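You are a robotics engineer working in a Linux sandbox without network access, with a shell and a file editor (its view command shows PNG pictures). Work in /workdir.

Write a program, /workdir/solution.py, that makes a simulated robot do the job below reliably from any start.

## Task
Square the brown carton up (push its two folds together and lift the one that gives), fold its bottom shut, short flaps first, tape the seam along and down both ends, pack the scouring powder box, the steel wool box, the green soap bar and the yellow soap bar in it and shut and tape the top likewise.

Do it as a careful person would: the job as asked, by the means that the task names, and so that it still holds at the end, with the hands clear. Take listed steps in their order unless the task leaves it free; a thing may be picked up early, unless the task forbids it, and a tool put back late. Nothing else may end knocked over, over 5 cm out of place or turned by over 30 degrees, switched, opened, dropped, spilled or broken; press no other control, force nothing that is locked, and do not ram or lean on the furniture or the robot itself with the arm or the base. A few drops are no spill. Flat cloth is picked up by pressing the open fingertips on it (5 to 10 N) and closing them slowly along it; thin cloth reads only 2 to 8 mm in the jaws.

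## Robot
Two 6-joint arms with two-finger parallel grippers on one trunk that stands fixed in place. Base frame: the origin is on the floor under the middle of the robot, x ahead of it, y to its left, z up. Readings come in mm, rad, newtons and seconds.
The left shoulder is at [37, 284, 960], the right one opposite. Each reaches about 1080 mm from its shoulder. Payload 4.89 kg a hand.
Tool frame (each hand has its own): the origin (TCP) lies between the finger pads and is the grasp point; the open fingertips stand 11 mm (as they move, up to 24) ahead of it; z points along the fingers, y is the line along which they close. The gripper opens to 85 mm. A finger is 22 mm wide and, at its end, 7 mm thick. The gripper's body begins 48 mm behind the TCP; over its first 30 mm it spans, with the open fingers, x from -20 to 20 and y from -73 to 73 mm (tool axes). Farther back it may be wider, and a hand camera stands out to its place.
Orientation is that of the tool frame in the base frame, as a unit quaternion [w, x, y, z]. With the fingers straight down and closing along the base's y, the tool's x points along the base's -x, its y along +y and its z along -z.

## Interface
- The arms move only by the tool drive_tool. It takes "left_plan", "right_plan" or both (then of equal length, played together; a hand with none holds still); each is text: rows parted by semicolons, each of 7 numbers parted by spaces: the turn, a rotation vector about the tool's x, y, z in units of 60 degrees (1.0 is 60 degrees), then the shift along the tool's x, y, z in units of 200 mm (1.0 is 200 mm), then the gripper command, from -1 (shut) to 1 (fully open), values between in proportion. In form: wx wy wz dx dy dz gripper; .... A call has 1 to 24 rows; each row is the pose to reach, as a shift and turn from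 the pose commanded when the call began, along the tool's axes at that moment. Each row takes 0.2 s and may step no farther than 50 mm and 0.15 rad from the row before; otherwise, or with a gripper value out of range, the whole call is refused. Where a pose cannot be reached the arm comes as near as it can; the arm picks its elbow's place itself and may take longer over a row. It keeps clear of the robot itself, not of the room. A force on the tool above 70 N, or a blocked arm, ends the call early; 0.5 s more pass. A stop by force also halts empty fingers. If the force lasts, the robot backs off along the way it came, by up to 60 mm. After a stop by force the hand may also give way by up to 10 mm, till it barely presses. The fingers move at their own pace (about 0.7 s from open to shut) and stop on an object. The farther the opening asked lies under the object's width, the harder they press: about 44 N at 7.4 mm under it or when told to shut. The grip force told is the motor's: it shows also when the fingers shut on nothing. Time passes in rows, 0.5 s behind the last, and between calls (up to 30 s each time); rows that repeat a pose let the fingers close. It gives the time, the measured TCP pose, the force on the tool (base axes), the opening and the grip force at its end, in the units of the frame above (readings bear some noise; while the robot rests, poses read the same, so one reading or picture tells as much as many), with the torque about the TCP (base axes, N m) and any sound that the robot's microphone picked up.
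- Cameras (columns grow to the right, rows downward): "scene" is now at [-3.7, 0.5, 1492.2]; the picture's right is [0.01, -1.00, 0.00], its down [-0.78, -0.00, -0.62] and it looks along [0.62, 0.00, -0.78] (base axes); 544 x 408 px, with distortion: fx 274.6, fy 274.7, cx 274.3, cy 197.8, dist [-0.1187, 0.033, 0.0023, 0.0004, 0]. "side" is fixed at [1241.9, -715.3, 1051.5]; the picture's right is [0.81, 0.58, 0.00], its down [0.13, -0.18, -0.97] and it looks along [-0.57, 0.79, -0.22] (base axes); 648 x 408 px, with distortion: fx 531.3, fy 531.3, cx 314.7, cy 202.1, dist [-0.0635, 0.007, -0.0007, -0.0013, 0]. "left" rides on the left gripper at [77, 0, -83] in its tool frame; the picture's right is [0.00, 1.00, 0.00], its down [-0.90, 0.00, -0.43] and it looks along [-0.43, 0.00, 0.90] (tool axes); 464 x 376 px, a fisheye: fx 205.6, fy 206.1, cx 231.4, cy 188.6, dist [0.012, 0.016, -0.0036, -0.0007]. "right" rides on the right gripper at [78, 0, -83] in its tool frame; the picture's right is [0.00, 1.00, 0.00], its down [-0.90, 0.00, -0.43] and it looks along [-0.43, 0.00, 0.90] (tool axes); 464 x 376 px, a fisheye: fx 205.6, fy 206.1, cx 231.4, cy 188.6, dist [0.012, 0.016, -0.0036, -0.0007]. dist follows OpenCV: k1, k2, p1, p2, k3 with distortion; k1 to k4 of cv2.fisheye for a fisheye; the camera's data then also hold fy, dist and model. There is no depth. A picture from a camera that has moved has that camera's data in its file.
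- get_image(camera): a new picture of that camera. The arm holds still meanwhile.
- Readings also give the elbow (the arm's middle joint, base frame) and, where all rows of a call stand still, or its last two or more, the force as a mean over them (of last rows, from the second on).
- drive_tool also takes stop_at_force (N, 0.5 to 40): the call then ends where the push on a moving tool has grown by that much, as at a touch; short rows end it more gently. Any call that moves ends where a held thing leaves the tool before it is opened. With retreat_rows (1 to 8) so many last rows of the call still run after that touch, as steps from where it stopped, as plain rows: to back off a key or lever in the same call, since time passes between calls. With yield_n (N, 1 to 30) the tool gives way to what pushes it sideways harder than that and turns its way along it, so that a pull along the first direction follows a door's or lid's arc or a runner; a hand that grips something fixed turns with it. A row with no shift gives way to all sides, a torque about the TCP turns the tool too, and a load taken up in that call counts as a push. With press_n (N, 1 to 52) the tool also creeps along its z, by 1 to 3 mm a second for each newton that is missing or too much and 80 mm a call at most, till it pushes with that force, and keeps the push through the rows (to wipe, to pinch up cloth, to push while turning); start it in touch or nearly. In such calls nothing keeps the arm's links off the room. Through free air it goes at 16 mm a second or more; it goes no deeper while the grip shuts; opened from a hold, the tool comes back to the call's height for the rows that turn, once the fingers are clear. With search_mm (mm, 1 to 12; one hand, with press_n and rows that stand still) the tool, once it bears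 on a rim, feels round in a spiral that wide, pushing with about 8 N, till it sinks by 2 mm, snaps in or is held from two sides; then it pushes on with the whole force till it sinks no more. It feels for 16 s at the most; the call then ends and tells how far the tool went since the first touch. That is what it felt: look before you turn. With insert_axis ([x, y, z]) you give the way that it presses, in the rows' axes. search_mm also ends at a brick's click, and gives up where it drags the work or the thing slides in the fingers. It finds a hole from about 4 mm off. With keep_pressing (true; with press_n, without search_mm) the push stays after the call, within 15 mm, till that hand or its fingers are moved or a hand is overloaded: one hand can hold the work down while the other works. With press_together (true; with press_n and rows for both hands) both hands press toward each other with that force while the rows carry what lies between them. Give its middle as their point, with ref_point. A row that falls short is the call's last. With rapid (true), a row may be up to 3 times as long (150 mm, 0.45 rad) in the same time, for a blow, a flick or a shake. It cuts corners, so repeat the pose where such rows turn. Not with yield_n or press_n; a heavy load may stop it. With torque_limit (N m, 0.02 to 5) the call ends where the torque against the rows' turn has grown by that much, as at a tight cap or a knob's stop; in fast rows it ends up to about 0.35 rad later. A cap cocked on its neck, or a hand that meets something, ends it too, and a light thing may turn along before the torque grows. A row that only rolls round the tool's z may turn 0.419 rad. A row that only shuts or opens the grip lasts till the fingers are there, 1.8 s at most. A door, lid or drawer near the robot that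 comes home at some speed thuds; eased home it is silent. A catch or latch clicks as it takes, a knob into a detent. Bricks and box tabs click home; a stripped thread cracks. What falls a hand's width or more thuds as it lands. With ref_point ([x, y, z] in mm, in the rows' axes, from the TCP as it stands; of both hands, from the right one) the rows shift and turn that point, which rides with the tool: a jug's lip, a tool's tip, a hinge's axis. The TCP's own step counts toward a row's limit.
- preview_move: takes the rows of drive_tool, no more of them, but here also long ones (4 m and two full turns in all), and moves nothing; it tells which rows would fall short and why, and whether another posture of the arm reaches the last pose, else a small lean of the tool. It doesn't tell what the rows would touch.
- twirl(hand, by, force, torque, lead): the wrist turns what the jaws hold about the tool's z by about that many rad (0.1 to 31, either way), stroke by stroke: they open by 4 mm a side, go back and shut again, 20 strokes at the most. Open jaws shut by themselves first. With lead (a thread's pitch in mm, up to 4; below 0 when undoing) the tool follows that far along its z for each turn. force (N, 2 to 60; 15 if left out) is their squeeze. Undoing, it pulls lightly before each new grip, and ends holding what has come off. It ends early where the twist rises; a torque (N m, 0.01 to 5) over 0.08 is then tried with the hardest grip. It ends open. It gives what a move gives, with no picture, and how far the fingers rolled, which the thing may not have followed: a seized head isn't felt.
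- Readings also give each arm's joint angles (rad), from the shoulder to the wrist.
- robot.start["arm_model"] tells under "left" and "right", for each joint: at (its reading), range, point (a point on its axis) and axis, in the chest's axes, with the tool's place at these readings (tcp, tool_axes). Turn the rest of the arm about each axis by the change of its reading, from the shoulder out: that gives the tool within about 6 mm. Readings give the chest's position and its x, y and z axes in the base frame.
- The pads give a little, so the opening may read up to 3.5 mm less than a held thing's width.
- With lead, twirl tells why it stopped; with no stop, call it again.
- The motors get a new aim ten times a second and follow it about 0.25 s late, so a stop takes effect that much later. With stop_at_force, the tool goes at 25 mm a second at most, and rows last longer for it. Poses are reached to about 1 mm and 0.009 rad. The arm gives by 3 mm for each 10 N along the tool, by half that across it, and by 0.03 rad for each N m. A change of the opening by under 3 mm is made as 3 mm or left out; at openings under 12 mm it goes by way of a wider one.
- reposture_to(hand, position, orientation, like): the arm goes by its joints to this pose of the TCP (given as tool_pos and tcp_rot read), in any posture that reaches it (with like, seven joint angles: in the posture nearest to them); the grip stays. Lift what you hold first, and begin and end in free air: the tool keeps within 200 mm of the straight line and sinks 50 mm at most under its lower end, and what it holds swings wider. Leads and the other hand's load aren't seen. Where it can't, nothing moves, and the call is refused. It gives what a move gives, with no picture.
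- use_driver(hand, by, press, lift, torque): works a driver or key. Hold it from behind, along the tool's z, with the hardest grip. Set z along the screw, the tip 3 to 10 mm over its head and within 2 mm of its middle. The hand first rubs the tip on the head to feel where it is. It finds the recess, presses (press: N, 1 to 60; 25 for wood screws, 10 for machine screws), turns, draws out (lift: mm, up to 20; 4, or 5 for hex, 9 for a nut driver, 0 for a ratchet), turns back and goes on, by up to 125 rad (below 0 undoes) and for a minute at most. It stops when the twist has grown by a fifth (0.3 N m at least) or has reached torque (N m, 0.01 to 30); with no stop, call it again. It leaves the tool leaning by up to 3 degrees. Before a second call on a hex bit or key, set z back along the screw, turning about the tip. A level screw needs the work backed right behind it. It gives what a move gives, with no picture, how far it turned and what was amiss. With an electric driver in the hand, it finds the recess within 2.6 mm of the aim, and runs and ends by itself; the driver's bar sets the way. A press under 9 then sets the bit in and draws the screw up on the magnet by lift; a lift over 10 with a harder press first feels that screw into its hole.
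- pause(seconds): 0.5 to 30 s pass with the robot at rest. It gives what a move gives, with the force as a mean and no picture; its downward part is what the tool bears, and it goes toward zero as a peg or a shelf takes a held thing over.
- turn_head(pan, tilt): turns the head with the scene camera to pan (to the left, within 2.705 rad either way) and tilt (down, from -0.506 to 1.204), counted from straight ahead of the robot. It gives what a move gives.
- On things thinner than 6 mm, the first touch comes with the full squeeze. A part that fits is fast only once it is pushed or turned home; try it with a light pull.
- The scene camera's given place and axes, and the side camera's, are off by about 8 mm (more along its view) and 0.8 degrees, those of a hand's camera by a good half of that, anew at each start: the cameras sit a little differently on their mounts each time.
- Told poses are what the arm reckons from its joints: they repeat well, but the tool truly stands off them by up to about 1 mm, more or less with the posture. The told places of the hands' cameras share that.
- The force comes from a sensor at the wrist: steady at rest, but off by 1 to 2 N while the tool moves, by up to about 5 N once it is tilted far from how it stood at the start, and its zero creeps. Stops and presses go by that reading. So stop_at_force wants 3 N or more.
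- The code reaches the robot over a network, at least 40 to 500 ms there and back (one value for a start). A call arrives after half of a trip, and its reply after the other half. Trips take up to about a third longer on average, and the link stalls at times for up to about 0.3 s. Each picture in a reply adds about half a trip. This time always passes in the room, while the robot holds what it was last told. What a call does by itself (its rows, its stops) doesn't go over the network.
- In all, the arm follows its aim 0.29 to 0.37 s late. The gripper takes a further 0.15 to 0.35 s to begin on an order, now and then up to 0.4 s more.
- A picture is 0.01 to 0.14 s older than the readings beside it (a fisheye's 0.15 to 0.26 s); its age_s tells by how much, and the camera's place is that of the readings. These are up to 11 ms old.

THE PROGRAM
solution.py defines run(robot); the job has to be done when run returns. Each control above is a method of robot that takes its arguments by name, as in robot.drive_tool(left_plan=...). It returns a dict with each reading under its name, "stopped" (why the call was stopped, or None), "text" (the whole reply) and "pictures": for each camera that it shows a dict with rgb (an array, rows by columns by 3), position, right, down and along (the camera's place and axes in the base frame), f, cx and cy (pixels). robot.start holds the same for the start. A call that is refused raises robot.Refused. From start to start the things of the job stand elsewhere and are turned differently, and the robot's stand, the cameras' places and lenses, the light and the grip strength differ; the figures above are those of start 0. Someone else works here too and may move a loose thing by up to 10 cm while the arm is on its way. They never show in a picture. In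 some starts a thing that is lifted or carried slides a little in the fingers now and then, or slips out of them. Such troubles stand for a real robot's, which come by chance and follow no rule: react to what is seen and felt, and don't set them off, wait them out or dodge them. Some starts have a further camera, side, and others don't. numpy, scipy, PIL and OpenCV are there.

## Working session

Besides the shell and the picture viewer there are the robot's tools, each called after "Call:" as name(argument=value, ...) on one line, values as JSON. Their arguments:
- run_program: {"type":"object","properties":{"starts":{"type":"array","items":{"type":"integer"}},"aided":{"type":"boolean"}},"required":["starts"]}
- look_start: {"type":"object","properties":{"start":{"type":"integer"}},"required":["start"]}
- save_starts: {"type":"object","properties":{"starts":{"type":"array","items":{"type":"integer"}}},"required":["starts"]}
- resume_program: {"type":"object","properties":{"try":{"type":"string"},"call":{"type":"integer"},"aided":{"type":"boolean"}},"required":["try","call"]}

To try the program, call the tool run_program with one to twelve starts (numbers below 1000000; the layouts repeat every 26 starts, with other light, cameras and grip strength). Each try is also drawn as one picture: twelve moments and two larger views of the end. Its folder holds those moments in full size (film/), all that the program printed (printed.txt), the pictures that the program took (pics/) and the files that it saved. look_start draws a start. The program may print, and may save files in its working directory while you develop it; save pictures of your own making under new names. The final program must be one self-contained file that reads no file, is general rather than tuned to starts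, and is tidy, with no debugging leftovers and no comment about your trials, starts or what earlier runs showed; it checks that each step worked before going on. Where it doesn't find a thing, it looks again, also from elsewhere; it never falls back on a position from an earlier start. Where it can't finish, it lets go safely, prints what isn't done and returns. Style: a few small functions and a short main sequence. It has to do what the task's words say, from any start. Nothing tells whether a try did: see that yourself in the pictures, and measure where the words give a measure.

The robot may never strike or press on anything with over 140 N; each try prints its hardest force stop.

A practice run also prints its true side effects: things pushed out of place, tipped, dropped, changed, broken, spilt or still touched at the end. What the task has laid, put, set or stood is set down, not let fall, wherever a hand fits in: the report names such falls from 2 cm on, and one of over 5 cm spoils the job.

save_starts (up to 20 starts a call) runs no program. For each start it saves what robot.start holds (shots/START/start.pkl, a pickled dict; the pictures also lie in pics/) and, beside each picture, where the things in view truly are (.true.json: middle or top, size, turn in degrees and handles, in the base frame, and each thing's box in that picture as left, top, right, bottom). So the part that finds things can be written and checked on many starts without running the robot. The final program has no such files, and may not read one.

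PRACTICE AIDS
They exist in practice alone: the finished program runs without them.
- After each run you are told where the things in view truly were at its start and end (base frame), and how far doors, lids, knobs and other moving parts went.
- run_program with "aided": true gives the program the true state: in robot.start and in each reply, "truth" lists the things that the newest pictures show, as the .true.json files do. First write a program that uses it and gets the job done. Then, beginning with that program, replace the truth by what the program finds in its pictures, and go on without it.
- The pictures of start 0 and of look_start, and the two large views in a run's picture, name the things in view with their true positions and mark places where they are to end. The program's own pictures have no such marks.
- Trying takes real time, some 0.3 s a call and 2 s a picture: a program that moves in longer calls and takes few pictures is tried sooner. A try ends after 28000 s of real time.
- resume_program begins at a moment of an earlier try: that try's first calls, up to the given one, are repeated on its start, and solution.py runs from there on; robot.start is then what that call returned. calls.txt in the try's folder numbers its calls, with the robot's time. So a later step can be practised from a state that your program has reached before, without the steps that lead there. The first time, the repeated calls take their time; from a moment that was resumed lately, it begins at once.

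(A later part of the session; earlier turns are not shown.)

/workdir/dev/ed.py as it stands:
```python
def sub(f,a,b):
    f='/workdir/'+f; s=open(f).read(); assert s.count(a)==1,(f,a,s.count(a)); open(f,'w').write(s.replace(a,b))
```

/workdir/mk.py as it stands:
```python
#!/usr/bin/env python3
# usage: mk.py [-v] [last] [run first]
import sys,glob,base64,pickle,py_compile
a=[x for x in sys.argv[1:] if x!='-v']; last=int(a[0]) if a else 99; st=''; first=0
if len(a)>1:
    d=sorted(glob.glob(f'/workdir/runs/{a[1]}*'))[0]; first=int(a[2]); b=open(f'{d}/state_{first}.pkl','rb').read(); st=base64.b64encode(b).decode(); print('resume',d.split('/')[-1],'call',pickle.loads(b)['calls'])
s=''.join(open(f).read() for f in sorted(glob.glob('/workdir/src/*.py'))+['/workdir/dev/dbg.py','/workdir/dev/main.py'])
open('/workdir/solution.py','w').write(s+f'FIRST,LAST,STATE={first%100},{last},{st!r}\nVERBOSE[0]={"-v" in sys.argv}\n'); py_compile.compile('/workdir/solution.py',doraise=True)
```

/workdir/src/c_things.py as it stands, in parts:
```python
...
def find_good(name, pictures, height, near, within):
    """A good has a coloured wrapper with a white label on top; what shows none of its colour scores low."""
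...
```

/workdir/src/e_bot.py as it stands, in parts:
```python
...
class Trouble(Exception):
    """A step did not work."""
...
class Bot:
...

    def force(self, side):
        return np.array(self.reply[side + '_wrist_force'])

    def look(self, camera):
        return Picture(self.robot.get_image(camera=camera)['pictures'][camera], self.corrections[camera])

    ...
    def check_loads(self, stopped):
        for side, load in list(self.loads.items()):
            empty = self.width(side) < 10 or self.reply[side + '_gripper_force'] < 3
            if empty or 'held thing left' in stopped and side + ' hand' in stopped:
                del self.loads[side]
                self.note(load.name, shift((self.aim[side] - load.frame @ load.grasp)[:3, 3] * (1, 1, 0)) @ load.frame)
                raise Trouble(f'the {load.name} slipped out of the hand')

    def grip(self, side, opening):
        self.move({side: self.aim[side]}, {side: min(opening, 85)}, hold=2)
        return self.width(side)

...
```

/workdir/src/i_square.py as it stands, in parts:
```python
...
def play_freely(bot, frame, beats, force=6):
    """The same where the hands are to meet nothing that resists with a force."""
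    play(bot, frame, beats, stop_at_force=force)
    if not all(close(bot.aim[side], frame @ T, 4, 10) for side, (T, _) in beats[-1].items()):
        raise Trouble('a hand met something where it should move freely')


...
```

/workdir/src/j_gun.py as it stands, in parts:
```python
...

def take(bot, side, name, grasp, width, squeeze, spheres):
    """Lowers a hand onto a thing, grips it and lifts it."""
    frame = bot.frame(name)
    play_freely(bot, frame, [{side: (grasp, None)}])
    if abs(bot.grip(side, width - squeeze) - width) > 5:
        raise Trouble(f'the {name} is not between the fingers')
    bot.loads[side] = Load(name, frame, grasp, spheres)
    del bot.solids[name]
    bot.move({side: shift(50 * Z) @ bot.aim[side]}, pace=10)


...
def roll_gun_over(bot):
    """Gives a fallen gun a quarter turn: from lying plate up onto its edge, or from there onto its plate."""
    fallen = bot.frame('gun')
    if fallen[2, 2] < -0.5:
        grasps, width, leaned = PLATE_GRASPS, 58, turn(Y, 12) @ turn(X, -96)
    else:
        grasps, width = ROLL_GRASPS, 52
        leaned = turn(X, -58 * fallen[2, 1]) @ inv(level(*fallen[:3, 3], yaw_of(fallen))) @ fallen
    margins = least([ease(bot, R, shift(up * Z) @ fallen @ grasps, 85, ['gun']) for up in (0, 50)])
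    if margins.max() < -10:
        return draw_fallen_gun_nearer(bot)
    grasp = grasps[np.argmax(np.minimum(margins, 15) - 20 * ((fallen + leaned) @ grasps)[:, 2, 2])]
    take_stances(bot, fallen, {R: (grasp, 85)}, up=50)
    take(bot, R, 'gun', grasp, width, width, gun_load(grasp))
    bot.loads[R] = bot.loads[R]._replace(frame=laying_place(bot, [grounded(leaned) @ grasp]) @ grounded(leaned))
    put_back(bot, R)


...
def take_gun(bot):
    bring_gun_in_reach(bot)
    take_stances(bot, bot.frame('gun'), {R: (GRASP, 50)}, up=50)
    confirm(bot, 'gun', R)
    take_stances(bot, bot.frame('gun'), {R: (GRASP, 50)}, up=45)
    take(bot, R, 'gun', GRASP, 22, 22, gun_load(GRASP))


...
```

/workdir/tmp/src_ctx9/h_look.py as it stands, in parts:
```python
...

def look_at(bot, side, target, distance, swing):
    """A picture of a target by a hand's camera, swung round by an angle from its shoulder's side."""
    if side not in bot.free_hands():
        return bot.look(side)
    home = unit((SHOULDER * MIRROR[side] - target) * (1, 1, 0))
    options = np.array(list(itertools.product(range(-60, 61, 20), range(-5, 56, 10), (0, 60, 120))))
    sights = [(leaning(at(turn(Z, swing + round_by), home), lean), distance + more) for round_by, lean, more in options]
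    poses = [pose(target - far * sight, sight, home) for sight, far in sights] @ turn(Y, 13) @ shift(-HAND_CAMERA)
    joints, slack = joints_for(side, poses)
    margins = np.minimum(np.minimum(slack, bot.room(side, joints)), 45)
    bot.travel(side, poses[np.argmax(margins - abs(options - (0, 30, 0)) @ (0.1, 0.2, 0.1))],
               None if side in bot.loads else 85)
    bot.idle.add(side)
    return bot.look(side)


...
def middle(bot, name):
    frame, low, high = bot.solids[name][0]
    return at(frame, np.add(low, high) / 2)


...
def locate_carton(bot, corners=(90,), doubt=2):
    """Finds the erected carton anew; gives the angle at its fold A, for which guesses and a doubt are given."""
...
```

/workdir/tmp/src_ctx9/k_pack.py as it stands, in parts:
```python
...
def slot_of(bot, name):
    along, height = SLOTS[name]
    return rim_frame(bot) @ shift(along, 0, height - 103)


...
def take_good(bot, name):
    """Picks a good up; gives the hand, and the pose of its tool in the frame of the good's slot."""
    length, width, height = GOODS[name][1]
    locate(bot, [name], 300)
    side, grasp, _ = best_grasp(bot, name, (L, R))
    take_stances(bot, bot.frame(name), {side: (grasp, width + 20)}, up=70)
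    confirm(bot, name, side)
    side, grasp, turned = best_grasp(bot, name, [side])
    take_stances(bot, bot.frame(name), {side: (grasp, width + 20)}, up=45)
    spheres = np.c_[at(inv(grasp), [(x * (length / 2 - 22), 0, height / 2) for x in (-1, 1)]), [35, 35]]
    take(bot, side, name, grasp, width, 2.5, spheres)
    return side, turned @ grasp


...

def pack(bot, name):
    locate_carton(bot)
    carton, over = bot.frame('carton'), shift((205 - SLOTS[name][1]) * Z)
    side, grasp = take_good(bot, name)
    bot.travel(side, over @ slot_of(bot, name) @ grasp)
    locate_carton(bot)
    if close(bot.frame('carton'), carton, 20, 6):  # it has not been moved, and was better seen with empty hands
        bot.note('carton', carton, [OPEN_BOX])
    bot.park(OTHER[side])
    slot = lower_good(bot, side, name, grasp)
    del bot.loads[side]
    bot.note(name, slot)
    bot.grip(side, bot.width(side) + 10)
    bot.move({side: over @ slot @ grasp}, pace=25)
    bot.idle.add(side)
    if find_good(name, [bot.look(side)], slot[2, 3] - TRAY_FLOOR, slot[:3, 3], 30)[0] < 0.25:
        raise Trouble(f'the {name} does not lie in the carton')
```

```bash
cd /workdir && python3 - <<'E'
exec(open('dev/ed.py').read())
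sub('src/h_look.py','''def look_at(bot, side, target, distance, swing):
    """A picture of a target by a hand's camera, swung round by an angle from its shoulder's side."""''','''def look_at(bot, side, target, distance, swing, slant=30):
    """A picture of a target by a hand's camera, at a slant and swung round by an angle from its shoulder's side."""''')
sub('src/h_look.py',"(0, 30, 0))","(0, slant, 0))")
sub('src/k_pack.py','''def pack(bot, name):
    locate_carton(bot)
''','''def seen_in_slot(bot, name, picture):
    place = slot_of(bot, name)[:3, 3]
    return find_good(name, [picture], place[2] - TRAY_FLOOR, place, 45)[0] > 0.52 - 0.04 * bot.failures


def packed_already(bot, name):
    """Whether a good that left the hand over the carton lies in its slot."""
    place = slot_of(bot, name)[:3, 3]
    return (norm((middle(bot, name) - place)[:2]) < 70
            and seen_in_slot(bot, name, look_at(bot, (L, R)[bot.failures % 2], place, 330, 0, slant=0)))


def pack(bot, name):
    locate_carton(bot)
    if packed_already(bot, name):
        return
''')
sub('src/k_pack.py',"""    if find_good(name, [bot.look(side)], slot[2, 3] - TRAY_FLOOR, slot[:3, 3], 30)[0] < 0.25:
""","""    if not seen_in_slot(bot, name, bot.look(side)):
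""")
sub('src/j_gun.py','''    """Lowers a hand onto a thing, grips it and lifts it."""
    frame = bot.frame(name)
    play_freely(bot, frame, [{side: (grasp, None)}])
    if abs(bot.grip(side, width - squeeze) - width) > 5:
        raise Trouble(f'the {name} is not between the fingers')
''','''    """Lowers a hand onto a thing, grips it across one of its widths and lifts it."""
    frame = bot.frame(name)
    play_freely(bot, frame, [{side: (grasp, None)}])
    if not any(abs(bot.grip(side, width - squeeze) - width) < 5 and bot.squeezes(side) for width in widths):
        raise Trouble(f'the {name} is not between the fingers')
''')
sub('src/j_gun.py',"def take(bot, side, name, grasp, width, squeeze","def take(bot, side, name, grasp, widths, squeeze")
sub('src/j_gun.py',"grasp, width, width, gun_load","grasp, [width], width, gun_load")
sub('src/j_gun.py',"GRASP, 22, 22,","GRASP, [22], 22,")
sub('src/k_pack.py',"grasp, width, 2.5, spheres","grasp, np.arange(width, height - 3, -3.1), 2.5, spheres")
sub('src/e_bot.py',"self.reply[side + '_gripper_force'] < 3","not self.squeezes(side)")
sub('src/e_bot.py',"""    def force(self""","""    def squeezes(self, side):
        return self.reply[side + '_gripper_force'] > 3

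    def force(self""")
E
grep -h "w[45][0-9]\.[0-9]g" runs/064_*/log.txt | grep "[lr]3 " | awk '{print $NF}' | sort | uniq -c | sort -k2 | awk '{printf "%s ", $2}'; ./mk.py
```

```text
w51.8g17 w51.8g18 w51.9g17 w51.9g18 w52.0g17 w52.0g18 w52.1g19 w52.2g5 w52.2g6 w54.3g5 w54.3g6 w54.3g7 w54.4g10 w54.4g5 w54.4g6 w54.4g8 w54.5g6 w54.5g7 w54.7g6 w54.8g4 w54.8g6 w54.8g7 w54.9g4 w54.9g7 w55.2g9 
```

Call:
run_program(starts=[99,84,78,79,87,88,96,97,89,93,81,102])

```text
start 99: the program ran to its end; ended at 1269 s after 481 calls; force stops 0; side effects: none; picture: runs/069_start99/film.png
truly, at the start (base frame, mm): brown carton middle [708.0, -122.0, 743.0], turned 12.0 degrees; scouring powder box middle [395.0, 44.0, 765.0], turned -12.0 degrees; brown carton inside top [718.0, -166.0, 820.0], turned 12.0 degrees; steel wool box middle [493.0, 24.0, 764.0], turned -8.0 degrees; green soap bar middle [370.0, -78.0, 761.0], turned -9.0 degrees; yellow soap bar middle [468.0, -98.0, 761.0], turned -14.0 degrees; brown carton left bottom flap middle [692.0, -213.0, 750.0], turned to 0.0 degrees (shut 90.0, open 0.0); brown carton front bottom flap middle [728.0, -209.0, 743.0], turned to 0.0 degrees (shut 90.0, open 0.0); brown carton left wall middle [674.0, -130.0, 750.0], turned to 2.0 degrees (shut 90.0, open 0.0); carton leaflet middle [875.0, 276.0, 874.0], turned -5.0 degrees; checked towel middle [521.0, 357.0, 767.0], its own corners [[433.0, 403.0, 742.0], [529.0, 346.0, 742.0], [620.0, 309.0, 742.0], [499.0, 444.0, 742.0]], 23% lying open; brown carton left top flap middle [656.0, -47.0, 750.0], turned to 0.0 degrees (shut 90.0, open 0.0); brown carton front top flap middle [689.0, -35.0, 743.0], turned to 0.0 degrees (shut 90.0, open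 0.0); brown carton back bottom flap middle [874.0, -177.0, 752.0], turned to 0.0 degrees (shut 90.0, open 0.0); brown carton back top flap middle [835.0, -3.0, 752.0], turned to 0.0 degrees (shut 90.0, open 0.0); brown carton back wall middle [855.0, -90.0, 752.0], turned to 178.0 degrees (shut 90.0, open 0.0)
truly, at the end (base frame, mm): brown carton middle [688.0, -193.0, 794.0], turned 151.0 degrees; scouring powder box middle [760.0, -145.0, 768.0], turned -119.0 degrees; brown carton inside top [725.0, -125.0, 749.0], turned 151.0 degrees; steel wool box middle [670.0, -95.0, 767.0], turned -119.0 degrees; green soap bar middle [763.0, -148.0, 802.0], turned 60.0 degrees; yellow soap bar middle [674.0, -97.0, 800.0], turned -119.0 degrees; checked towel middle [521.0, 357.0, 767.0], its own corners [[433.0, 403.0, 742.0], [529.0, 346.0, 742.0], [620.0, 309.0, 742.0], [499.0, 444.0, 742.0]], 23% lying open; brown carton front top flap middle [706.0, -159.0, 844.0], turned to 90.2 degrees (shut 90.0, open 0.0)
truly, parts that move: brown carton left bottom flap turns from 90 (shut) to 0 (open) degrees: 0 at the start, 0 to 98.4 on the way, 89.7 at the end; brown carton front bottom flap turns from 90 (shut) to 0 (open) degrees: 0 at the start, 0 to 90.3 on the way, 90 at the end; brown carton left wall turns from 90 (shut) to 0 (open) degrees: 2 at the start, 2 to 135 on the way, 89 at the end; brown carton left top flap turns from 90 (shut) to 0 (open) degrees: 0 at the start, 0 to 92.8 on the way, 89.9 at the end; brown carton front top flap turns from 90 (shut) to 0 (open) degrees: 0 at the start, 0 to 90.3 on the way, 90.2 at the end; brown carton back bottom flap turns from 90 (shut) to 0 (open) degrees: 0 at the start, -0.1 to 90.4 on the way, 90 at the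 end; brown carton back top flap turns from 90 (shut) to 0 (open) degrees: 0 at the start, -1.1 to 90.4 on the way, 90.3 at the end; brown carton back wall turns from 90 (shut) to 0 (open) degrees: 178 at the start, 45 to 178 on the way, 91 at the end
   RETRY 287 a hand met something where it should move freely
ALL DONE t=1268

start 84: the program ran to its end; ended at 1283 s after 525 calls; force stops 0; side effects: none; picture: runs/069_start84/film.png
truly, at the start (base frame, mm): brown carton middle [711.0, -17.0, 740.0], turned -1.0 degrees; scouring powder box middle [423.0, 109.0, 761.0], turned -4.0 degrees; brown carton inside top [710.0, -62.0, 816.0], turned -1.0 degrees; steel wool box middle [523.0, 104.0, 760.0], turned 0.0 degrees; green soap bar middle [417.0, -15.0, 757.0], turned -1.0 degrees; yellow soap bar middle [517.0, -20.0, 757.0], turned -6.0 degrees; carton leaflet middle [904.0, 352.0, 870.0], turned -7.0 degrees; checked towel middle [542.0, 427.0, 763.0], its own corners [[455.0, 474.0, 739.0], [550.0, 416.0, 739.0], [641.0, 377.0, 739.0], [522.0, 514.0, 739.0]], 23% lying open; brown carton left bottom flap middle [674.0, -101.0, 746.0], turned to 0.0 degrees (shut 90.0, open 0.0); brown carton front bottom flap middle [709.0, -106.0, 740.0], turned to 0.0 degrees (shut 90.0, open 0.0); brown carton left top flap middle [678.0, 69.0, 746.0], turned to 0.0 degrees (shut 90.0, open 0.0); brown carton front top flap middle [713.0, 72.0, 740.0], turned to 0.0 degrees (shut 90.0, open 0.0); brown carton left wall middle [676.0, -16.0, 746.0], turned to 2.0 degrees (shut 90.0, open 0.0); brown carton back top flap middle [863.0, 68.0, 749.0], turned to 0.0 degrees (shut 90.0, open 0.0); brown carton back bottom flap middle [859.0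, -109.0, 749.0], turned to 0.0 degrees (shut 90.0, open 0.0); brown carton right top flap middle [898.0, 64.0, 742.0], turned to -0.0 degrees (shut 90.0, open 0.0)
truly, at the end (base frame, mm): brown carton middle [722.0, -120.0, 790.0], turned 153.0 degrees; scouring powder box middle [796.0, -72.0, 764.0], turned -118.0 degrees; brown carton inside top [757.0, -51.0, 746.0], turned 153.0 degrees; steel wool box middle [706.0, -25.0, 763.0], turned -118.0 degrees; green soap bar middle [797.0, -74.0, 798.0], turned 61.0 degrees; yellow soap bar middle [710.0, -25.0, 796.0], turned -118.0 degrees; red tape gun middle [1058.0, -58.0, 767.0], turned 19.0 degrees; brown carton left top flap middle [820.0, -85.0, 837.0], turned to 90.0 degrees (shut 90.0, open 0.0); brown carton left wall middle [855.0, -102.0, 790.0], turned to 88.7 degrees (shut 90.0, open 0.0); brown carton back top flap middle [772.0, -15.0, 841.0], turned to 90.3 degrees (shut 90.0, open 0.0); brown carton left bottom flap middle [820.0, -85.0, 743.0], turned to 89.7 degrees (shut 90.0, open 0.0); brown carton back wall middle [789.0, 18.0, 790.0], turned to 91.3 degrees (shut 90.0, open 0.0); brown carton front top flap middle [739.0, -86.0, 841.0], turned to 90.2 degrees (shut 90.0, open 0.0); brown carton back bottom flap middle [772.0, -15.0, 740.0], turned to 90.0 degrees (shut 90.0, open 0.0); brown carton front bottom flap middle [739.0, -86.0, 740.0], turned to 90.0 degrees (shut 90.0, open 0.0); brown carton right top flap middle [690.0, -16.0, 837.0], turned to 90.0 degrees (shut 90.0, open 0.0)
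truly, parts that move: brown carton left bottom flap turns from 90 (shut) to 0 (open) degrees: 0 at the start, 0 to 98 on the way, 89.7 at the end; brown carton front bottom flap turns from 90 (shut) to 0 (open) degrees: 0 at the start, 0 to 90.3 on the way, 90 at the end; brown carton left top flap turns from 90 (shut) to 0 (open) degrees: 0 at the start, 0 to 91.9 on the way, 90 at the end; brown carton front top flap turns from 90 (shut) to 0 (open) degrees: 0 at the start, 0 to 90.3 on the way, 90.2 at the end; brown carton left wall turns from 90 (shut) to 0 (open) degrees: 2 at the start, 2 to 135 on the way, 88.7 at the end; brown carton back top flap turns from 90 (shut) to 0 (open) degrees: 0 at the start, -0.6 to 90.4 on the way, 90.3 at the end; brown carton back bottom flap turns from 90 (shut) to 0 (open) degrees: 0 at the start, 0 to 90.4 on the way, 90 at the end; brown carton right top flap turns from 90 (shut) to 0 (open) degrees: -0 at the start, -0 to 98.5 on the way, 90 at the end
   RETRY 459 there is no free way for the left arm
   RETRY 477 there is no free way for the right arm
   RETRY 497 there is no free way for the right arm
   RETRY 511 there is no free way for the right arm
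FAILED step 20 slide the tape gun back call 525 there is no free way for the right arm bot.travel(side, shift(up * Z) @ frame @ T, opening)

start 78: the program ran to its end; ended at 294 s after 107 calls; force stops 0; side effects: none; picture: runs/069_start78/film.png
truly, at the start (base frame, mm): brown carton middle [721.0, -1.0, 746.0], turned -21.0 degrees; scouring powder box middle [392.0, 129.0, 767.0], turned -12.0 degrees; brown carton inside top [705.0, -42.0, 823.0], turned -21.0 degrees; steel wool box middle [490.0, 111.0, 766.0], turned -8.0 degrees; green soap bar middle [368.0, 8.0, 763.0], turned -9.0 degrees; yellow soap bar middle [467.0, -11.0, 763.0], turned -14.0 degrees; checked towel middle [518.0, 438.0, 770.0], its own corners [[431.0, 485.0, 745.0], [526.0, 427.0, 745.0], [617.0, 388.0, 745.0], [498.0, 525.0, 745.0]], 23% lying open; brown carton left bottom flap middle [658.0, -67.0, 753.0], turned to 0.0 degrees (shut 90.0, open 0.0); brown carton left top flap middle [719.0, 91.0, 753.0], turned to 0.0 degrees (shut 90.0, open 0.0); blue tray middle [429.0, 59.0, 751.0], turned -11.0 degrees; brown carton front bottom flap middle [689.0, -84.0, 746.0], turned to 0.0 degrees (shut 90.0, open 0.0); carton leaflet middle [864.0, 337.0, 877.0], turned -3.0 degrees; brown carton front top flap middle [753.0, 82.0, 746.0], turned to 0.0 degrees (shut 90.0, open 0.0); brown carton left wall middle [688.0, 12.0, 753.0], turned to 2.0 degrees (shut 90.0, open 0.0); brown carton back bottom flap middle [829.0, -137.0, 755.0], turned to 0.0 degrees (shut 90.0, open 0.0)
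truly, at the end (base frame, mm): brown carton middle [721.0, 22.0, 746.0], turned -53.0 degrees; scouring powder box middle [392.0, 129.0, 767.0], turned -12.0 degrees; brown carton inside top [685.0, -5.0, 823.0], turned -53.0 degrees; steel wool box middle [490.0, 111.0, 766.0], turned -8.0 degrees; green soap bar middle [368.0, 8.0, 763.0], turned -9.0 degrees; yellow soap bar middle [467.0, -11.0, 763.0], turned -14.0 degrees; brown carton front bottom flap middle [650.0, -31.0, 746.0], turned to 0.2 degrees (shut 90.0, open 0.0); brown carton left bottom flap middle [625.0, 8.0, 789.0], turned to 0.0 degrees (shut 90.0, open 0.0); brown carton back bottom flap middle [727.0, -134.0, 828.0], turned to -0.0 degrees (shut 90.0, open 0.0); brown carton right wall middle [827.0, -118.0, 785.0], turned to 31.2 degrees (shut 90.0, open 0.0); brown carton right bottom flap middle [759.0, -169.0, 785.0], turned to 0.0 degrees (shut 90.0, open 0.0); brown carton right top flap middle [894.0, -66.0, 785.0], turned to -0.0 degrees (shut 90.0, open 0.0); brown carton back wall middle [798.0, -80.0, 828.0], turned to 148.8 degrees (shut 90.0, open 0.0); brown carton left wall middle [693.0, 60.0, 789.0], turned to 31.2 degrees (shut 90.0, open 0.0); brown carton back top flap middle [869.0, -27.0, 828.0], turned to 0.0 degrees (shut 90.0, open 0.0); red tape gun middle [1023.0, -79.0, 773.0], turned 56.0 degrees
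truly, parts that move: brown carton left bottom flap turns from 90 (shut) to 0 (open) degrees: 0 at the start, 0 to 0 on the way, 0 at the end; brown carton left top flap turns from 90 (shut) to 0 (open) degrees: 0 at the start, 0 to 0 on the way, 0 at the end; brown carton front bottom flap turns from 90 (shut) to 0 (open) degrees: 0 at the start, 0 to 0.2 on the way, 0.2 at the end; brown carton front top flap turns from 90 (shut) to 0 (open) degrees: 0 at the start, 0 to 0.1 on the way, 0.1 at the end; brown carton left wall turns from 90 (shut) to 0 (open) degrees: 2 at the start, 2 to 89.8 on the way, 31.2 at the end; brown carton back bottom flap turns from 90 (shut) to 0 (open) degrees: 0 at the start, 0 to 0 on the way, -0 at the end; brown carton back wall turns from 90 (shut) to 0 (open) degrees: 178 at the start, 90.2 to 178 on the way, 148.8 at the end; brown carton back top flap turns from 90 (shut) to 0 (open) degrees: 0 at the start, 0 to 0 on the way, 0 at the end
   RETRY 59 a pose is out of reach
   RETRY 71 a pose is out of reach
   RETRY 83 a pose is out of reach
   RETRY 95 a pose is out of reach
FAILED step 3 square the carton up call 107 a pose is out of reach self.move({side: kept[1:] + [goal]})

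start 79: the program ran to its end; ended at 1101 s after 463 calls; force stops 0; side effects: none; picture: runs/069_start79/film.png
truly, at the start (base frame, mm): brown carton middle [791.0, -155.0, 743.0], turned -42.0 degrees; scouring powder box middle [678.0, 153.0, 764.0], turned -48.0 degrees; brown carton inside top [761.0, -188.0, 820.0], turned -42.0 degrees; steel wool box middle [746.0, 80.0, 763.0], turned -44.0 degrees; green soap bar middle [587.0, 68.0, 760.0], turned -45.0 degrees; yellow soap bar middle [656.0, -5.0, 760.0], turned -50.0 degrees; blue tray middle [667.0, 74.0, 748.0], turned -47.0 degrees; brown carton left bottom flap middle [708.0, -194.0, 749.0], turned to 0.0 degrees (shut 90.0, open 0.0); brown carton front bottom flap middle [731.0, -221.0, 743.0], turned to 0.0 degrees (shut 90.0, open 0.0); brown carton back bottom flap middle [843.0, -321.0, 752.0], turned to 0.0 degrees (shut 90.0, open 0.0); brown carton left wall middle [765.0, -131.0, 749.0], turned to 2.0 degrees (shut 90.0, open 0.0); brown carton right bottom flap middle [872.0, -342.0, 746.0], turned to -0.0 degrees (shut 90.0, open 0.0); brown carton back wall middle [902.0, -255.0, 752.0], turned to 178.0 degrees (shut 90.0, open 0.0); brown carton left top flap middle [822.0, -68.0, 749.0], turned to 0.0 degrees (shut 90.0, open 0.0); brown carton front top flap middle [850.0, -89.0, 743.0], turned to 0.0 degrees (shut 90.0, open 0.0); brown carton back top flap middle [962.0, -189.0, 752.0], turned to 0.0 degrees (shut 90.0, open 0.0)
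truly, at the end (base frame, mm): brown carton middle [729.0, -238.0, 794.0], turned 154.0 degrees; scouring powder box middle [803.0, -192.0, 767.0], turned -117.0 degrees; brown carton inside top [763.0, -169.0, 749.0], turned 154.0 degrees; steel wool box middle [708.0, -145.0, 766.0], turned 64.0 degrees; green soap bar middle [803.0, -191.0, 801.0], turned -117.0 degrees; yellow soap bar middle [714.0, -146.0, 799.0], turned -116.0 degrees; brown carton front top flap middle [746.0, -203.0, 844.0], turned to 90.2 degrees (shut 90.0, open 0.0); brown carton right top flap middle [696.0, -136.0, 840.0], turned to 89.9 degrees (shut 90.0, open 0.0)
truly, parts that move: brown carton left bottom flap turns from 90 (shut) to 0 (open) degrees: 0 at the start, 0 to 97.5 on the way, 89.7 at the end; brown carton front bottom flap turns from 90 (shut) to 0 (open) degrees: 0 at the start, 0 to 90.3 on the way, 90 at the end; brown carton back bottom flap turns from 90 (shut) to 0 (open) degrees: 0 at the start, 0 to 90.4 on the way, 90 at the end; brown carton left wall turns from 90 (shut) to 0 (open) degrees: 2 at the start, 2 to 135 on the way, 89.4 at the end; brown carton right bottom flap turns from 90 (shut) to 0 (open) degrees: -0 at the start, -0.1 to 92.2 on the way, 89.7 at the end; brown carton back wall turns from 90 (shut) to 0 (open) degrees: 178 at the start, 45 to 178 on the way, 90.6 at the end; brown carton left top flap turns from 90 (shut) to 0 (open) degrees: 0 at the start, 0 to 92.5 on the way, 89.9 at the end; brown carton front top flap turns from 90 (shut) to 0 (open) degrees: 0 at the start, 0 to 90.3 on the way, 90.2 at the end
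ALL DONE t=1101

start 87: the program ran to its end; ended at 1118 s after 440 calls; force stops 0; side effects: none; picture: runs/069_start87/film.png
truly, at the start (base frame, mm): scouring powder box middle [899.0, 143.0, 759.0], turned -88.0 degrees; brown carton inside top [798.0, -158.0, 814.0], turned -119.0 degrees; steel wool box middle [905.0, 43.0, 758.0], turned -84.0 degrees; green soap bar middle [776.0, 136.0, 755.0], turned -85.0 degrees; yellow soap bar middle [781.0, 36.0, 755.0], turned -90.0 degrees; brown carton right bottom flap middle [672.0, -300.0, 740.0], turned to -0.0 degrees (shut 90.0, open 0.0); brown carton back bottom flap middle [686.0, -267.0, 747.0], turned to 0.0 degrees (shut 90.0, open 0.0); brown carton back wall middle [764.0, -311.0, 747.0], turned to 178.0 degrees (shut 90.0, open 0.0); brown carton back top flap middle [841.0, -354.0, 747.0], turned to 0.0 degrees (shut 90.0, open 0.0); brown carton front bottom flap middle [759.0, -136.0, 738.0], turned to 0.0 degrees (shut 90.0, open 0.0)
truly, at the end (base frame, mm): brown carton middle [715.0, -228.0, 788.0], turned 155.0 degrees; scouring powder box middle [788.0, -178.0, 762.0], turned -115.0 degrees; brown carton inside top [748.0, -158.0, 744.0], turned 155.0 degrees; steel wool box middle [696.0, -134.0, 761.0], turned 65.0 degrees; green soap bar middle [788.0, -181.0, 796.0], turned -116.0 degrees; yellow soap bar middle [702.0, -138.0, 794.0], turned 64.0 degrees; brown carton front top flap middle [731.0, -193.0, 839.0], turned to 90.2 degrees (shut 90.0, open 0.0); brown carton right top flap middle [681.0, -127.0, 835.0], turned to 90.0 degrees (shut 90.0, open 0.0)
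truly, parts that move: brown carton right bottom flap turns from 90 (shut) to 0 (open) degrees: -0 at the start, -0 to 92.8 on the way, 89.7 at the end; brown carton back bottom flap turns from 90 (shut) to 0 (open) degrees: 0 at the start, -0.2 to 90.4 on the way, 90 at the end; brown carton back wall turns from 90 (shut) to 0 (open) degrees: 178 at the start, 45 to 178 on the way, 90.2 at the end; brown carton back top flap turns from 90 (shut) to 0 (open) degrees: 0 at the start, -0.8 to 90.4 on the way, 90.3 at the end; brown carton front bottom flap turns from 90 (shut) to 0 (open) degrees: 0 at the start, 0 to 90.3 on the way, 90 at the end; brown carton left bottom flap turns from 90 (shut) to 0 (open) degrees: 0 at the start, 0 to 98.4 on the way, 89.7 at the end; brown carton left wall turns from 90 (shut) to 0 (open) degrees: 2 at the start, 2 to 135 on the way, 89.8 at the end; brown carton left top flap turns from 90 (shut) to 0 (open) degrees: 0 at the start, 0 to 91.7 on the way, 90 at the end
   RETRY 409 the gun slipped out of the hand
ALL DONE t=1118

start 88: the program ran to its end; ended at 1010 s after 402 calls; force stops 0; side effects: none; picture: runs/069_start88/film.png
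truly, at the start (base frame, mm): brown carton middle [706.0, -158.0, 735.0], turned -83.0 degrees; scouring powder box middle [884.0, 152.0, 756.0], turned -92.0 degrees; brown carton inside top [662.0, -164.0, 812.0], turned -83.0 degrees; steel wool box middle [882.0, 52.0, 755.0], turned -88.0 degrees; green soap bar middle [760.0, 154.0, 752.0], turned -89.0 degrees; yellow soap bar middle [758.0, 54.0, 752.0], turned -94.0 degrees; brown carton back bottom flap middle [636.0, -318.0, 744.0], turned to 0.0 degrees (shut 90.0, open 0.0); brown carton right bottom flap middle [644.0, -352.0, 738.0], turned to -0.0 degrees (shut 90.0, open 0.0); brown carton back wall middle [724.0, -307.0, 744.0], turned to 178.0 degrees (shut 90.0, open 0.0); brown carton back top flap middle [813.0, -296.0, 744.0], turned to 0.0 degrees (shut 90.0, open 0.0); brown carton front bottom flap middle [618.0, -169.0, 735.0], turned to 0.0 degrees (shut 90.0, open 0.0); brown carton left bottom flap middle [618.0, -134.0, 742.0], turned to 0.0 degrees (shut 90.0, open 0.0); red tape gun middle [817.0, -515.0, 762.0], turned 3.0 degrees; brown carton left wall middle [702.0, -123.0, 742.0], turned to 2.0 degrees (shut 90.0, open 0.0); blue tray middle [821.0, 103.0, 740.0], turned -91.0 degrees; brown carton front top flap middle [794.0, -147.0, 735.0], turned to 0.0 degrees (shut 90.0, open 0.0)
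truly, at the end (base frame, mm): brown carton middle [752.0, -73.0, 786.0], turned -24.0 degrees; scouring powder box middle [762.0, -163.0, 760.0], turned -114.0 degrees; brown carton inside top [720.0, -143.0, 741.0], turned -24.0 degrees; steel wool box middle [669.0, -121.0, 759.0], turned 66.0 degrees; green soap bar middle [767.0, -166.0, 794.0], turned -115.0 degrees; yellow soap bar middle [673.0, -122.0, 792.0], turned 66.0 degrees; brown carton back top flap middle [704.0, -178.0, 836.0], turned to 90.2 degrees (shut 90.0, open 0.0); brown carton back wall middle [689.0, -213.0, 786.0], turned to 89.9 degrees (shut 90.0, open 0.0); brown carton left top flap middle [653.0, -113.0, 833.0], turned to 90.0 degrees (shut 90.0, open 0.0)
truly, parts that move: brown carton back bottom flap turns from 90 (shut) to 0 (open) degrees: 0 at the start, 0 to 90.3 on the way, 90 at the end; brown carton right bottom flap turns from 90 (shut) to 0 (open) degrees: -0 at the start, -1.1 to 97.5 on the way, 89.7 at the end; brown carton back wall turns from 90 (shut) to 0 (open) degrees: 178 at the start, 45 to 178 on the way, 89.9 at the end; brown carton back top flap turns from 90 (shut) to 0 (open) degrees: 0 at the start, -0.2 to 90.3 on the way, 90.2 at the end; brown carton front bottom flap turns from 90 (shut) to 0 (open) degrees: 0 at the start, 0 to 90.5 on the way, 90 at the end; brown carton left bottom flap turns from 90 (shut) to 0 (open) degrees: 0 at the start, 0 to 93.3 on the way, 89.7 at the end; brown carton left wall turns from 90 (shut) to 0 (open) degrees: 2 at the start, 2 to 135 on the way, 90.1 at the end; brown carton front top flap turns from 90 (shut) to 0 (open) degrees: 0 at the start, -1.6 to 90.5 on the way, 90.3 at the end
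ALL DONE t=1010

start 96: the program ran to its end; ended at 1072 s after 414 calls; force stops 0; side effects: none; picture: runs/069_start96/film.png
truly, at the start (base frame, mm): brown carton middle [850.0, -166.0, 751.0], turned -116.0 degrees; scouring powder box middle [931.0, 170.0, 772.0], turned -86.0 degrees; brown carton inside top [810.0, -146.0, 827.0], turned -116.0 degrees; steel wool box middle [940.0, 71.0, 771.0], turned -82.0 degrees; green soap bar middle [808.0, 160.0, 768.0], turned -83.0 degrees; yellow soap bar middle [816.0, 60.0, 768.0], turned -88.0 degrees; brown carton right bottom flap middle [692.0, -294.0, 753.0], turned to -0.0 degrees (shut 90.0, open 0.0); brown carton back bottom flap middle [704.0, -261.0, 760.0], turned to 0.0 degrees (shut 90.0, open 0.0); brown carton back wall middle [783.0, -300.0, 760.0], turned to 178.0 degrees (shut 90.0, open 0.0); brown carton back top flap middle [863.0, -340.0, 760.0], turned to 0.0 degrees (shut 90.0, open 0.0); brown carton front bottom flap middle [770.0, -127.0, 751.0], turned to 0.0 degrees (shut 90.0, open 0.0); red tape gun middle [884.0, -502.0, 778.0], turned 8.0 degrees; brown carton left bottom flap middle [789.0, -97.0, 757.0], turned to 0.0 degrees (shut 90.0, open 0.0); brown carton left wall middle [866.0, -135.0, 757.0], turned to 2.0 degrees (shut 90.0, open 0.0); brown carton front top flap middle [930.0, -205.0, 751.0], turned to 0.0 degrees (shut 90.0, open 0.0); brown carton left top flap middle [942.0, -172.0, 757.0], turned to 0.0 degrees (shut 90.0, open 0.0)
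truly, at the end (base frame, mm): brown carton middle [724.0, -219.0, 801.0], turned 153.0 degrees; scouring powder box middle [799.0, -173.0, 775.0], turned -116.0 degrees; brown carton inside top [758.0, -150.0, 757.0], turned 153.0 degrees; steel wool box middle [710.0, -127.0, 774.0], turned 63.0 degrees; green soap bar middle [802.0, -175.0, 809.0], turned -117.0 degrees; yellow soap bar middle [712.0, -128.0, 807.0], turned 63.0 degrees; brown carton front top flap middle [741.0, -185.0, 852.0], turned to 90.2 degrees (shut 90.0, open 0.0); brown carton right top flap middle [692.0, -117.0, 848.0], turned to 90.0 degrees (shut 90.0, open 0.0)
truly, parts that move: brown carton right bottom flap turns from 90 (shut) to 0 (open) degrees: -0 at the start, -0 to 92.2 on the way, 89.7 at the end; brown carton back bottom flap turns from 90 (shut) to 0 (open) degrees: 0 at the start, 0 to 90.4 on the way, 90 at the end; brown carton back wall turns from 90 (shut) to 0 (open) degrees: 178 at the start, 45 to 178 on the way, 91 at the end; brown carton back top flap turns from 90 (shut) to 0 (open) degrees: 0 at the start, -0.8 to 90.4 on the way, 90.3 at the end; brown carton front bottom flap turns from 90 (shut) to 0 (open) degrees: 0 at the start, -0.3 to 90.3 on the way, 90 at the end; brown carton left bottom flap turns from 90 (shut) to 0 (open) degrees: 0 at the start, 0 to 97.5 on the way, 89.7 at the end; brown carton left wall turns from 90 (shut) to 0 (open) degrees: 2 at the start, 2 to 135 on the way, 89 at the end; brown carton front top flap turns from 90 (shut) to 0 (open) degrees: 0 at the start, 0 to 90.3 on the way, 90.2 at the end
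ALL DONE t=1071

start 97: the program ran to its end; ended at 1003 s after 409 calls; force stops 0; side effects: none; picture: runs/069_start97/film.png
truly, at the start (base frame, mm): brown carton middle [803.0, -157.0, 745.0], turned -67.0 degrees; scouring powder box middle [902.0, 192.0, 766.0], turned -91.0 degrees; brown carton inside top [762.0, -174.0, 821.0], turned -67.0 degrees; steel wool box middle [902.0, 92.0, 765.0], turned -87.0 degrees; green soap bar middle [778.0, 191.0, 762.0], turned -88.0 degrees; yellow soap bar middle [778.0, 91.0, 762.0], turned -93.0 degrees; brown carton front bottom flap middle [721.0, -191.0, 745.0], turned to 0.0 degrees (shut 90.0, open 0.0); brown carton left bottom flap middle [711.0, -157.0, 751.0], turned to 0.0 degrees (shut 90.0, open 0.0); brown carton back bottom flap middle [779.0, -329.0, 754.0], turned to 0.0 degrees (shut 90.0, open 0.0); brown carton right bottom flap middle [796.0, -360.0, 747.0], turned to -0.0 degrees (shut 90.0, open 0.0); brown carton left wall middle [790.0, -124.0, 751.0], turned to 2.0 degrees (shut 90.0, open 0.0); brown carton back wall middle [861.0, -295.0, 754.0], turned to 178.0 degrees (shut 90.0, open 0.0); brown carton left top flap middle [868.0, -92.0, 751.0], turned to 0.0 degrees (shut 90.0, open 0.0); brown carton front top flap middle [885.0, -123.0, 745.0], turned to 0.0 degrees (shut 90.0, open 0.0); brown carton back top flap middle [943.0, -261.0, 754.0], turned to 0.0 degrees (shut 90.0, open 0.0); blue tray middle [840.0, 141.0, 749.0], turned -90.0 degrees
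truly, at the end (base frame, mm): brown carton middle [728.0, -198.0, 795.0], turned 155.0 degrees; scouring powder box middle [801.0, -150.0, 769.0], turned -115.0 degrees; brown carton inside top [761.0, -129.0, 751.0], turned 155.0 degrees; steel wool box middle [709.0, -106.0, 768.0], turned 65.0 degrees; green soap bar middle [799.0, -150.0, 803.0], turned -116.0 degrees; yellow soap bar middle [715.0, -108.0, 801.0], turned 64.0 degrees; brown carton front top flap middle [744.0, -164.0, 846.0], turned to 90.2 degrees (shut 90.0, open 0.0)
truly, parts that move: brown carton front bottom flap turns from 90 (shut) to 0 (open) degrees: 0 at the start, 0 to 90.3 on the way, 90 at the end; brown carton left bottom flap turns from 90 (shut) to 0 (open) degrees: 0 at the start, 0 to 96.9 on the way, 89.7 at the end; brown carton back bottom flap turns from 90 (shut) to 0 (open) degrees: 0 at the start, -0.3 to 90.4 on the way, 90 at the end; brown carton right bottom flap turns from 90 (shut) to 0 (open) degrees: -0 at the start, -0 to 92.3 on the way, 89.7 at the end; brown carton left wall turns from 90 (shut) to 0 (open) degrees: 2 at the start, 2 to 135 on the way, 89.9 at the end; brown carton back wall turns from 90 (shut) to 0 (open) degrees: 178 at the start, 45 to 178 on the way, 90.1 at the end; brown carton left top flap turns from 90 (shut) to 0 (open) degrees: 0 at the start, 0 to 92.6 on the way, 89.9 at the end; brown carton front top flap turns from 90 (shut) to 0 (open) degrees: 0 at the start, -0.1 to 90.3 on the way, 90.2 at the end
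ALL DONE t=1003

start 89: the program ran to its end; ended at 1114 s after 452 calls; force stops 0; side effects: none; picture: runs/069_start89/film.png
truly, at the start (base frame, mm): brown carton middle [717.0, 66.0, 751.0], turned 2.0 degrees; scouring powder box middle [410.0, 181.0, 773.0], turned -5.0 degrees; brown carton inside top [718.0, 21.0, 828.0], turned 2.0 degrees; steel wool box middle [510.0, 174.0, 772.0], turned -1.0 degrees; green soap bar middle [401.0, 58.0, 769.0], turned -2.0 degrees; yellow soap bar middle [501.0, 51.0, 769.0], turned -7.0 degrees; brown carton left bottom flap middle [684.0, -20.0, 758.0], turned to 0.0 degrees (shut 90.0, open 0.0); brown carton front bottom flap middle [720.0, -23.0, 751.0], turned to 0.0 degrees (shut 90.0, open 0.0); blue tray middle [456.0, 116.0, 756.0], turned -4.0 degrees; checked towel middle [505.0, 469.0, 775.0], its own corners [[415.0, 510.0, 751.0], [514.0, 459.0, 750.0], [606.0, 426.0, 751.0], [479.0, 554.0, 751.0]], 23% lying open; brown carton left wall middle [682.0, 65.0, 758.0], turned to 2.0 degrees (shut 90.0, open 0.0); brown carton left top flap middle [680.0, 150.0, 758.0], turned to 0.0 degrees (shut 90.0, open 0.0); brown carton front top flap middle [715.0, 154.0, 751.0], turned to 0.0 degrees (shut 90.0, open 0.0); brown carton back bottom flap middle [869.0, -19.0, 761.0], turned to 0.0 degrees (shut 90.0, open 0.0); brown carton right bottom flap middle [904.0, -14.0, 754.0], turned to -0.0 degrees (shut 90.0, open 0.0)
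truly, at the end (base frame, mm): brown carton middle [696.0, -50.0, 802.0], turned 153.0 degrees; scouring powder box middle [770.0, -2.0, 776.0], turned -118.0 degrees; brown carton inside top [731.0, 19.0, 757.0], turned 153.0 degrees; steel wool box middle [685.0, 43.0, 775.0], turned 62.0 degrees; green soap bar middle [774.0, -5.0, 810.0], turned 62.0 degrees; yellow soap bar middle [687.0, 43.0, 808.0], turned -117.0 degrees; checked towel middle [505.0, 469.0, 775.0], its own corners [[415.0, 510.0, 751.0], [514.0, 459.0, 750.0], [606.0, 426.0, 751.0], [479.0, 554.0, 751.0]], 23% lying open; blue tray middle [456.0, 116.0, 756.0], turned -4.0 degrees; brown carton right top flap middle [666.0, 52.0, 849.0], turned to 90.0 degrees (shut 90.0, open 0.0); brown carton right wall middle [632.0, 70.0, 802.0], turned to 90.0 degrees (shut 90.0, open 0.0)
truly, parts that move: brown carton left bottom flap turns from 90 (shut) to 0 (open) degrees: 0 at the start, 0 to 97.5 on the way, 89.7 at the end; brown carton front bottom flap turns from 90 (shut) to 0 (open) degrees: 0 at the start, 0 to 90.3 on the way, 90 at the end; brown carton left wall turns from 90 (shut) to 0 (open) degrees: 2 at the start, 2 to 135 on the way, 90 at the end; brown carton left top flap turns from 90 (shut) to 0 (open) degrees: 0 at the start, 0 to 93.1 on the way, 90 at the end; brown carton front top flap turns from 90 (shut) to 0 (open) degrees: 0 at the start, 0 to 90.3 on the way, 90.2 at the end; brown carton back bottom flap turns from 90 (shut) to 0 (open) degrees: 0 at the start, 0 to 90.5 on the way, 90 at the end; brown carton right bottom flap turns from 90 (shut) to 0 (open) degrees: -0 at the start, -0.3 to 93.4 on the way, 89.7 at the end; brown carton back wall turns from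 90 (shut) to 0 (open) degrees: 178 at the start, 45 to 178 on the way, 90 at the end
ALL DONE t=1114

start 93: the program ran to its end; ended at 1200 s after 468 calls; force stops 0; side effects: none; picture: runs/069_start93/film.png
truly, at the start (base frame, mm): brown carton middle [702.0, 122.0, 750.0], turned -15.0 degrees; scouring powder box middle [377.0, 217.0, 771.0], turned -2.0 degrees; brown carton inside top [690.0, 79.0, 827.0], turned -15.0 degrees; steel wool box middle [477.0, 215.0, 770.0], turned 2.0 degrees; green soap bar middle [375.0, 93.0, 767.0], turned 1.0 degrees; yellow soap bar middle [475.0, 91.0, 767.0], turned -4.0 degrees; carton leaflet middle [818.0, 488.0, 881.0], turned 7.0 degrees; checked towel middle [440.0, 513.0, 774.0], its own corners [[345.0, 542.0, 749.0], [450.0, 503.0, 749.0], [546.0, 483.0, 749.0], [403.0, 594.0, 749.0]], 23% lying open; brown carton left top flap middle [690.0, 213.0, 757.0], turned to 0.0 degrees (shut 90.0, open 0.0); brown carton left bottom flap middle [646.0, 49.0, 757.0], turned to 0.0 degrees (shut 90.0, open 0.0); brown carton front bottom flap middle [679.0, 36.0, 750.0], turned to 0.0 degrees (shut 90.0, open 0.0); brown carton front top flap middle [725.0, 207.0, 750.0], turned to 0.0 degrees (shut 90.0, open 0.0); brown carton left wall middle [668.0, 131.0, 757.0], turned to 2.0 degrees (shut 90.0, open 0.0); blue tray middle [426.0, 154.0, 755.0], turned -1.0 degrees; brown carton back bottom flap middle [824.0, -3.0, 759.0], turned to 0.0 degrees (shut 90.0, open 0.0); brown carton back top flap middle [870.0, 168.0, 759.0], turned to 0.0 degrees (shut 90.0, open 0.0)
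truly, at the end (base frame, mm): brown carton middle [648.0, 21.0, 801.0], turned 155.0 degrees; scouring powder box middle [721.0, 68.0, 774.0], turned -115.0 degrees; brown carton inside top [681.0, 91.0, 756.0], turned 155.0 degrees; steel wool box middle [631.0, 115.0, 773.0], turned 64.0 degrees; green soap bar middle [724.0, 70.0, 808.0], turned 65.0 degrees; yellow soap bar middle [631.0, 113.0, 806.0], turned -115.0 degrees; brown carton right top flap middle [614.0, 122.0, 847.0], turned to 90.0 degrees (shut 90.0, open 0.0); checked towel middle [440.0, 513.0, 774.0], its own corners [[345.0, 542.0, 749.0], [450.0, 503.0, 749.0], [546.0, 483.0, 749.0], [403.0, 594.0, 749.0]], 23% lying open; brown carton right wall middle [580.0, 138.0, 801.0], turned to 90.0 degrees (shut 90.0, open 0.0); blue tray middle [426.0, 154.0, 755.0], turned -1.0 degrees; brown carton back top flap middle [698.0, 126.0, 851.0], turned to 90.3 degrees (shut 90.0, open 0.0); brown carton front top flap middle [665.0, 56.0, 851.0], turned to 90.2 degrees (shut 90.0, open 0.0); brown carton back wall middle [714.0, 160.0, 801.0], turned to 90.0 degrees (shut 90.0, open 0.0)
truly, parts that move: brown carton left top flap turns from 90 (shut) to 0 (open) degrees: 0 at the start, 0 to 92 on the way, 90 at the end; brown carton left bottom flap turns from 90 (shut) to 0 (open) degrees: 0 at the start, 0 to 95.8 on the way, 89.7 at the end; brown carton front bottom flap turns from 90 (shut) to 0 (open) degrees: 0 at the start, 0 to 90.3 on the way, 90 at the end; brown carton front top flap turns from 90 (shut) to 0 (open) degrees: 0 at the start, -0.3 to 90.3 on the way, 90.2 at the end; brown carton left wall turns from 90 (shut) to 0 (open) degrees: 2 at the start, 2 to 135 on the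 way, 90 at the end; brown carton back bottom flap turns from 90 (shut) to 0 (open) degrees: 0 at the start, -0.5 to 90.3 on the way, 90 at the end; brown carton back top flap turns from 90 (shut) to 0 (open) degrees: 0 at the start, -0.5 to 90.4 on the way, 90.3 at the end; brown carton back wall turns from 90 (shut) to 0 (open) degrees: 178 at the start, 45 to 178 on the way, 90 at the end
ALL DONE t=1200

start 81: the program ran to its end; ended at 986 s after 403 calls; force stops 0; side effects: none; picture: runs/069_start81/film.png
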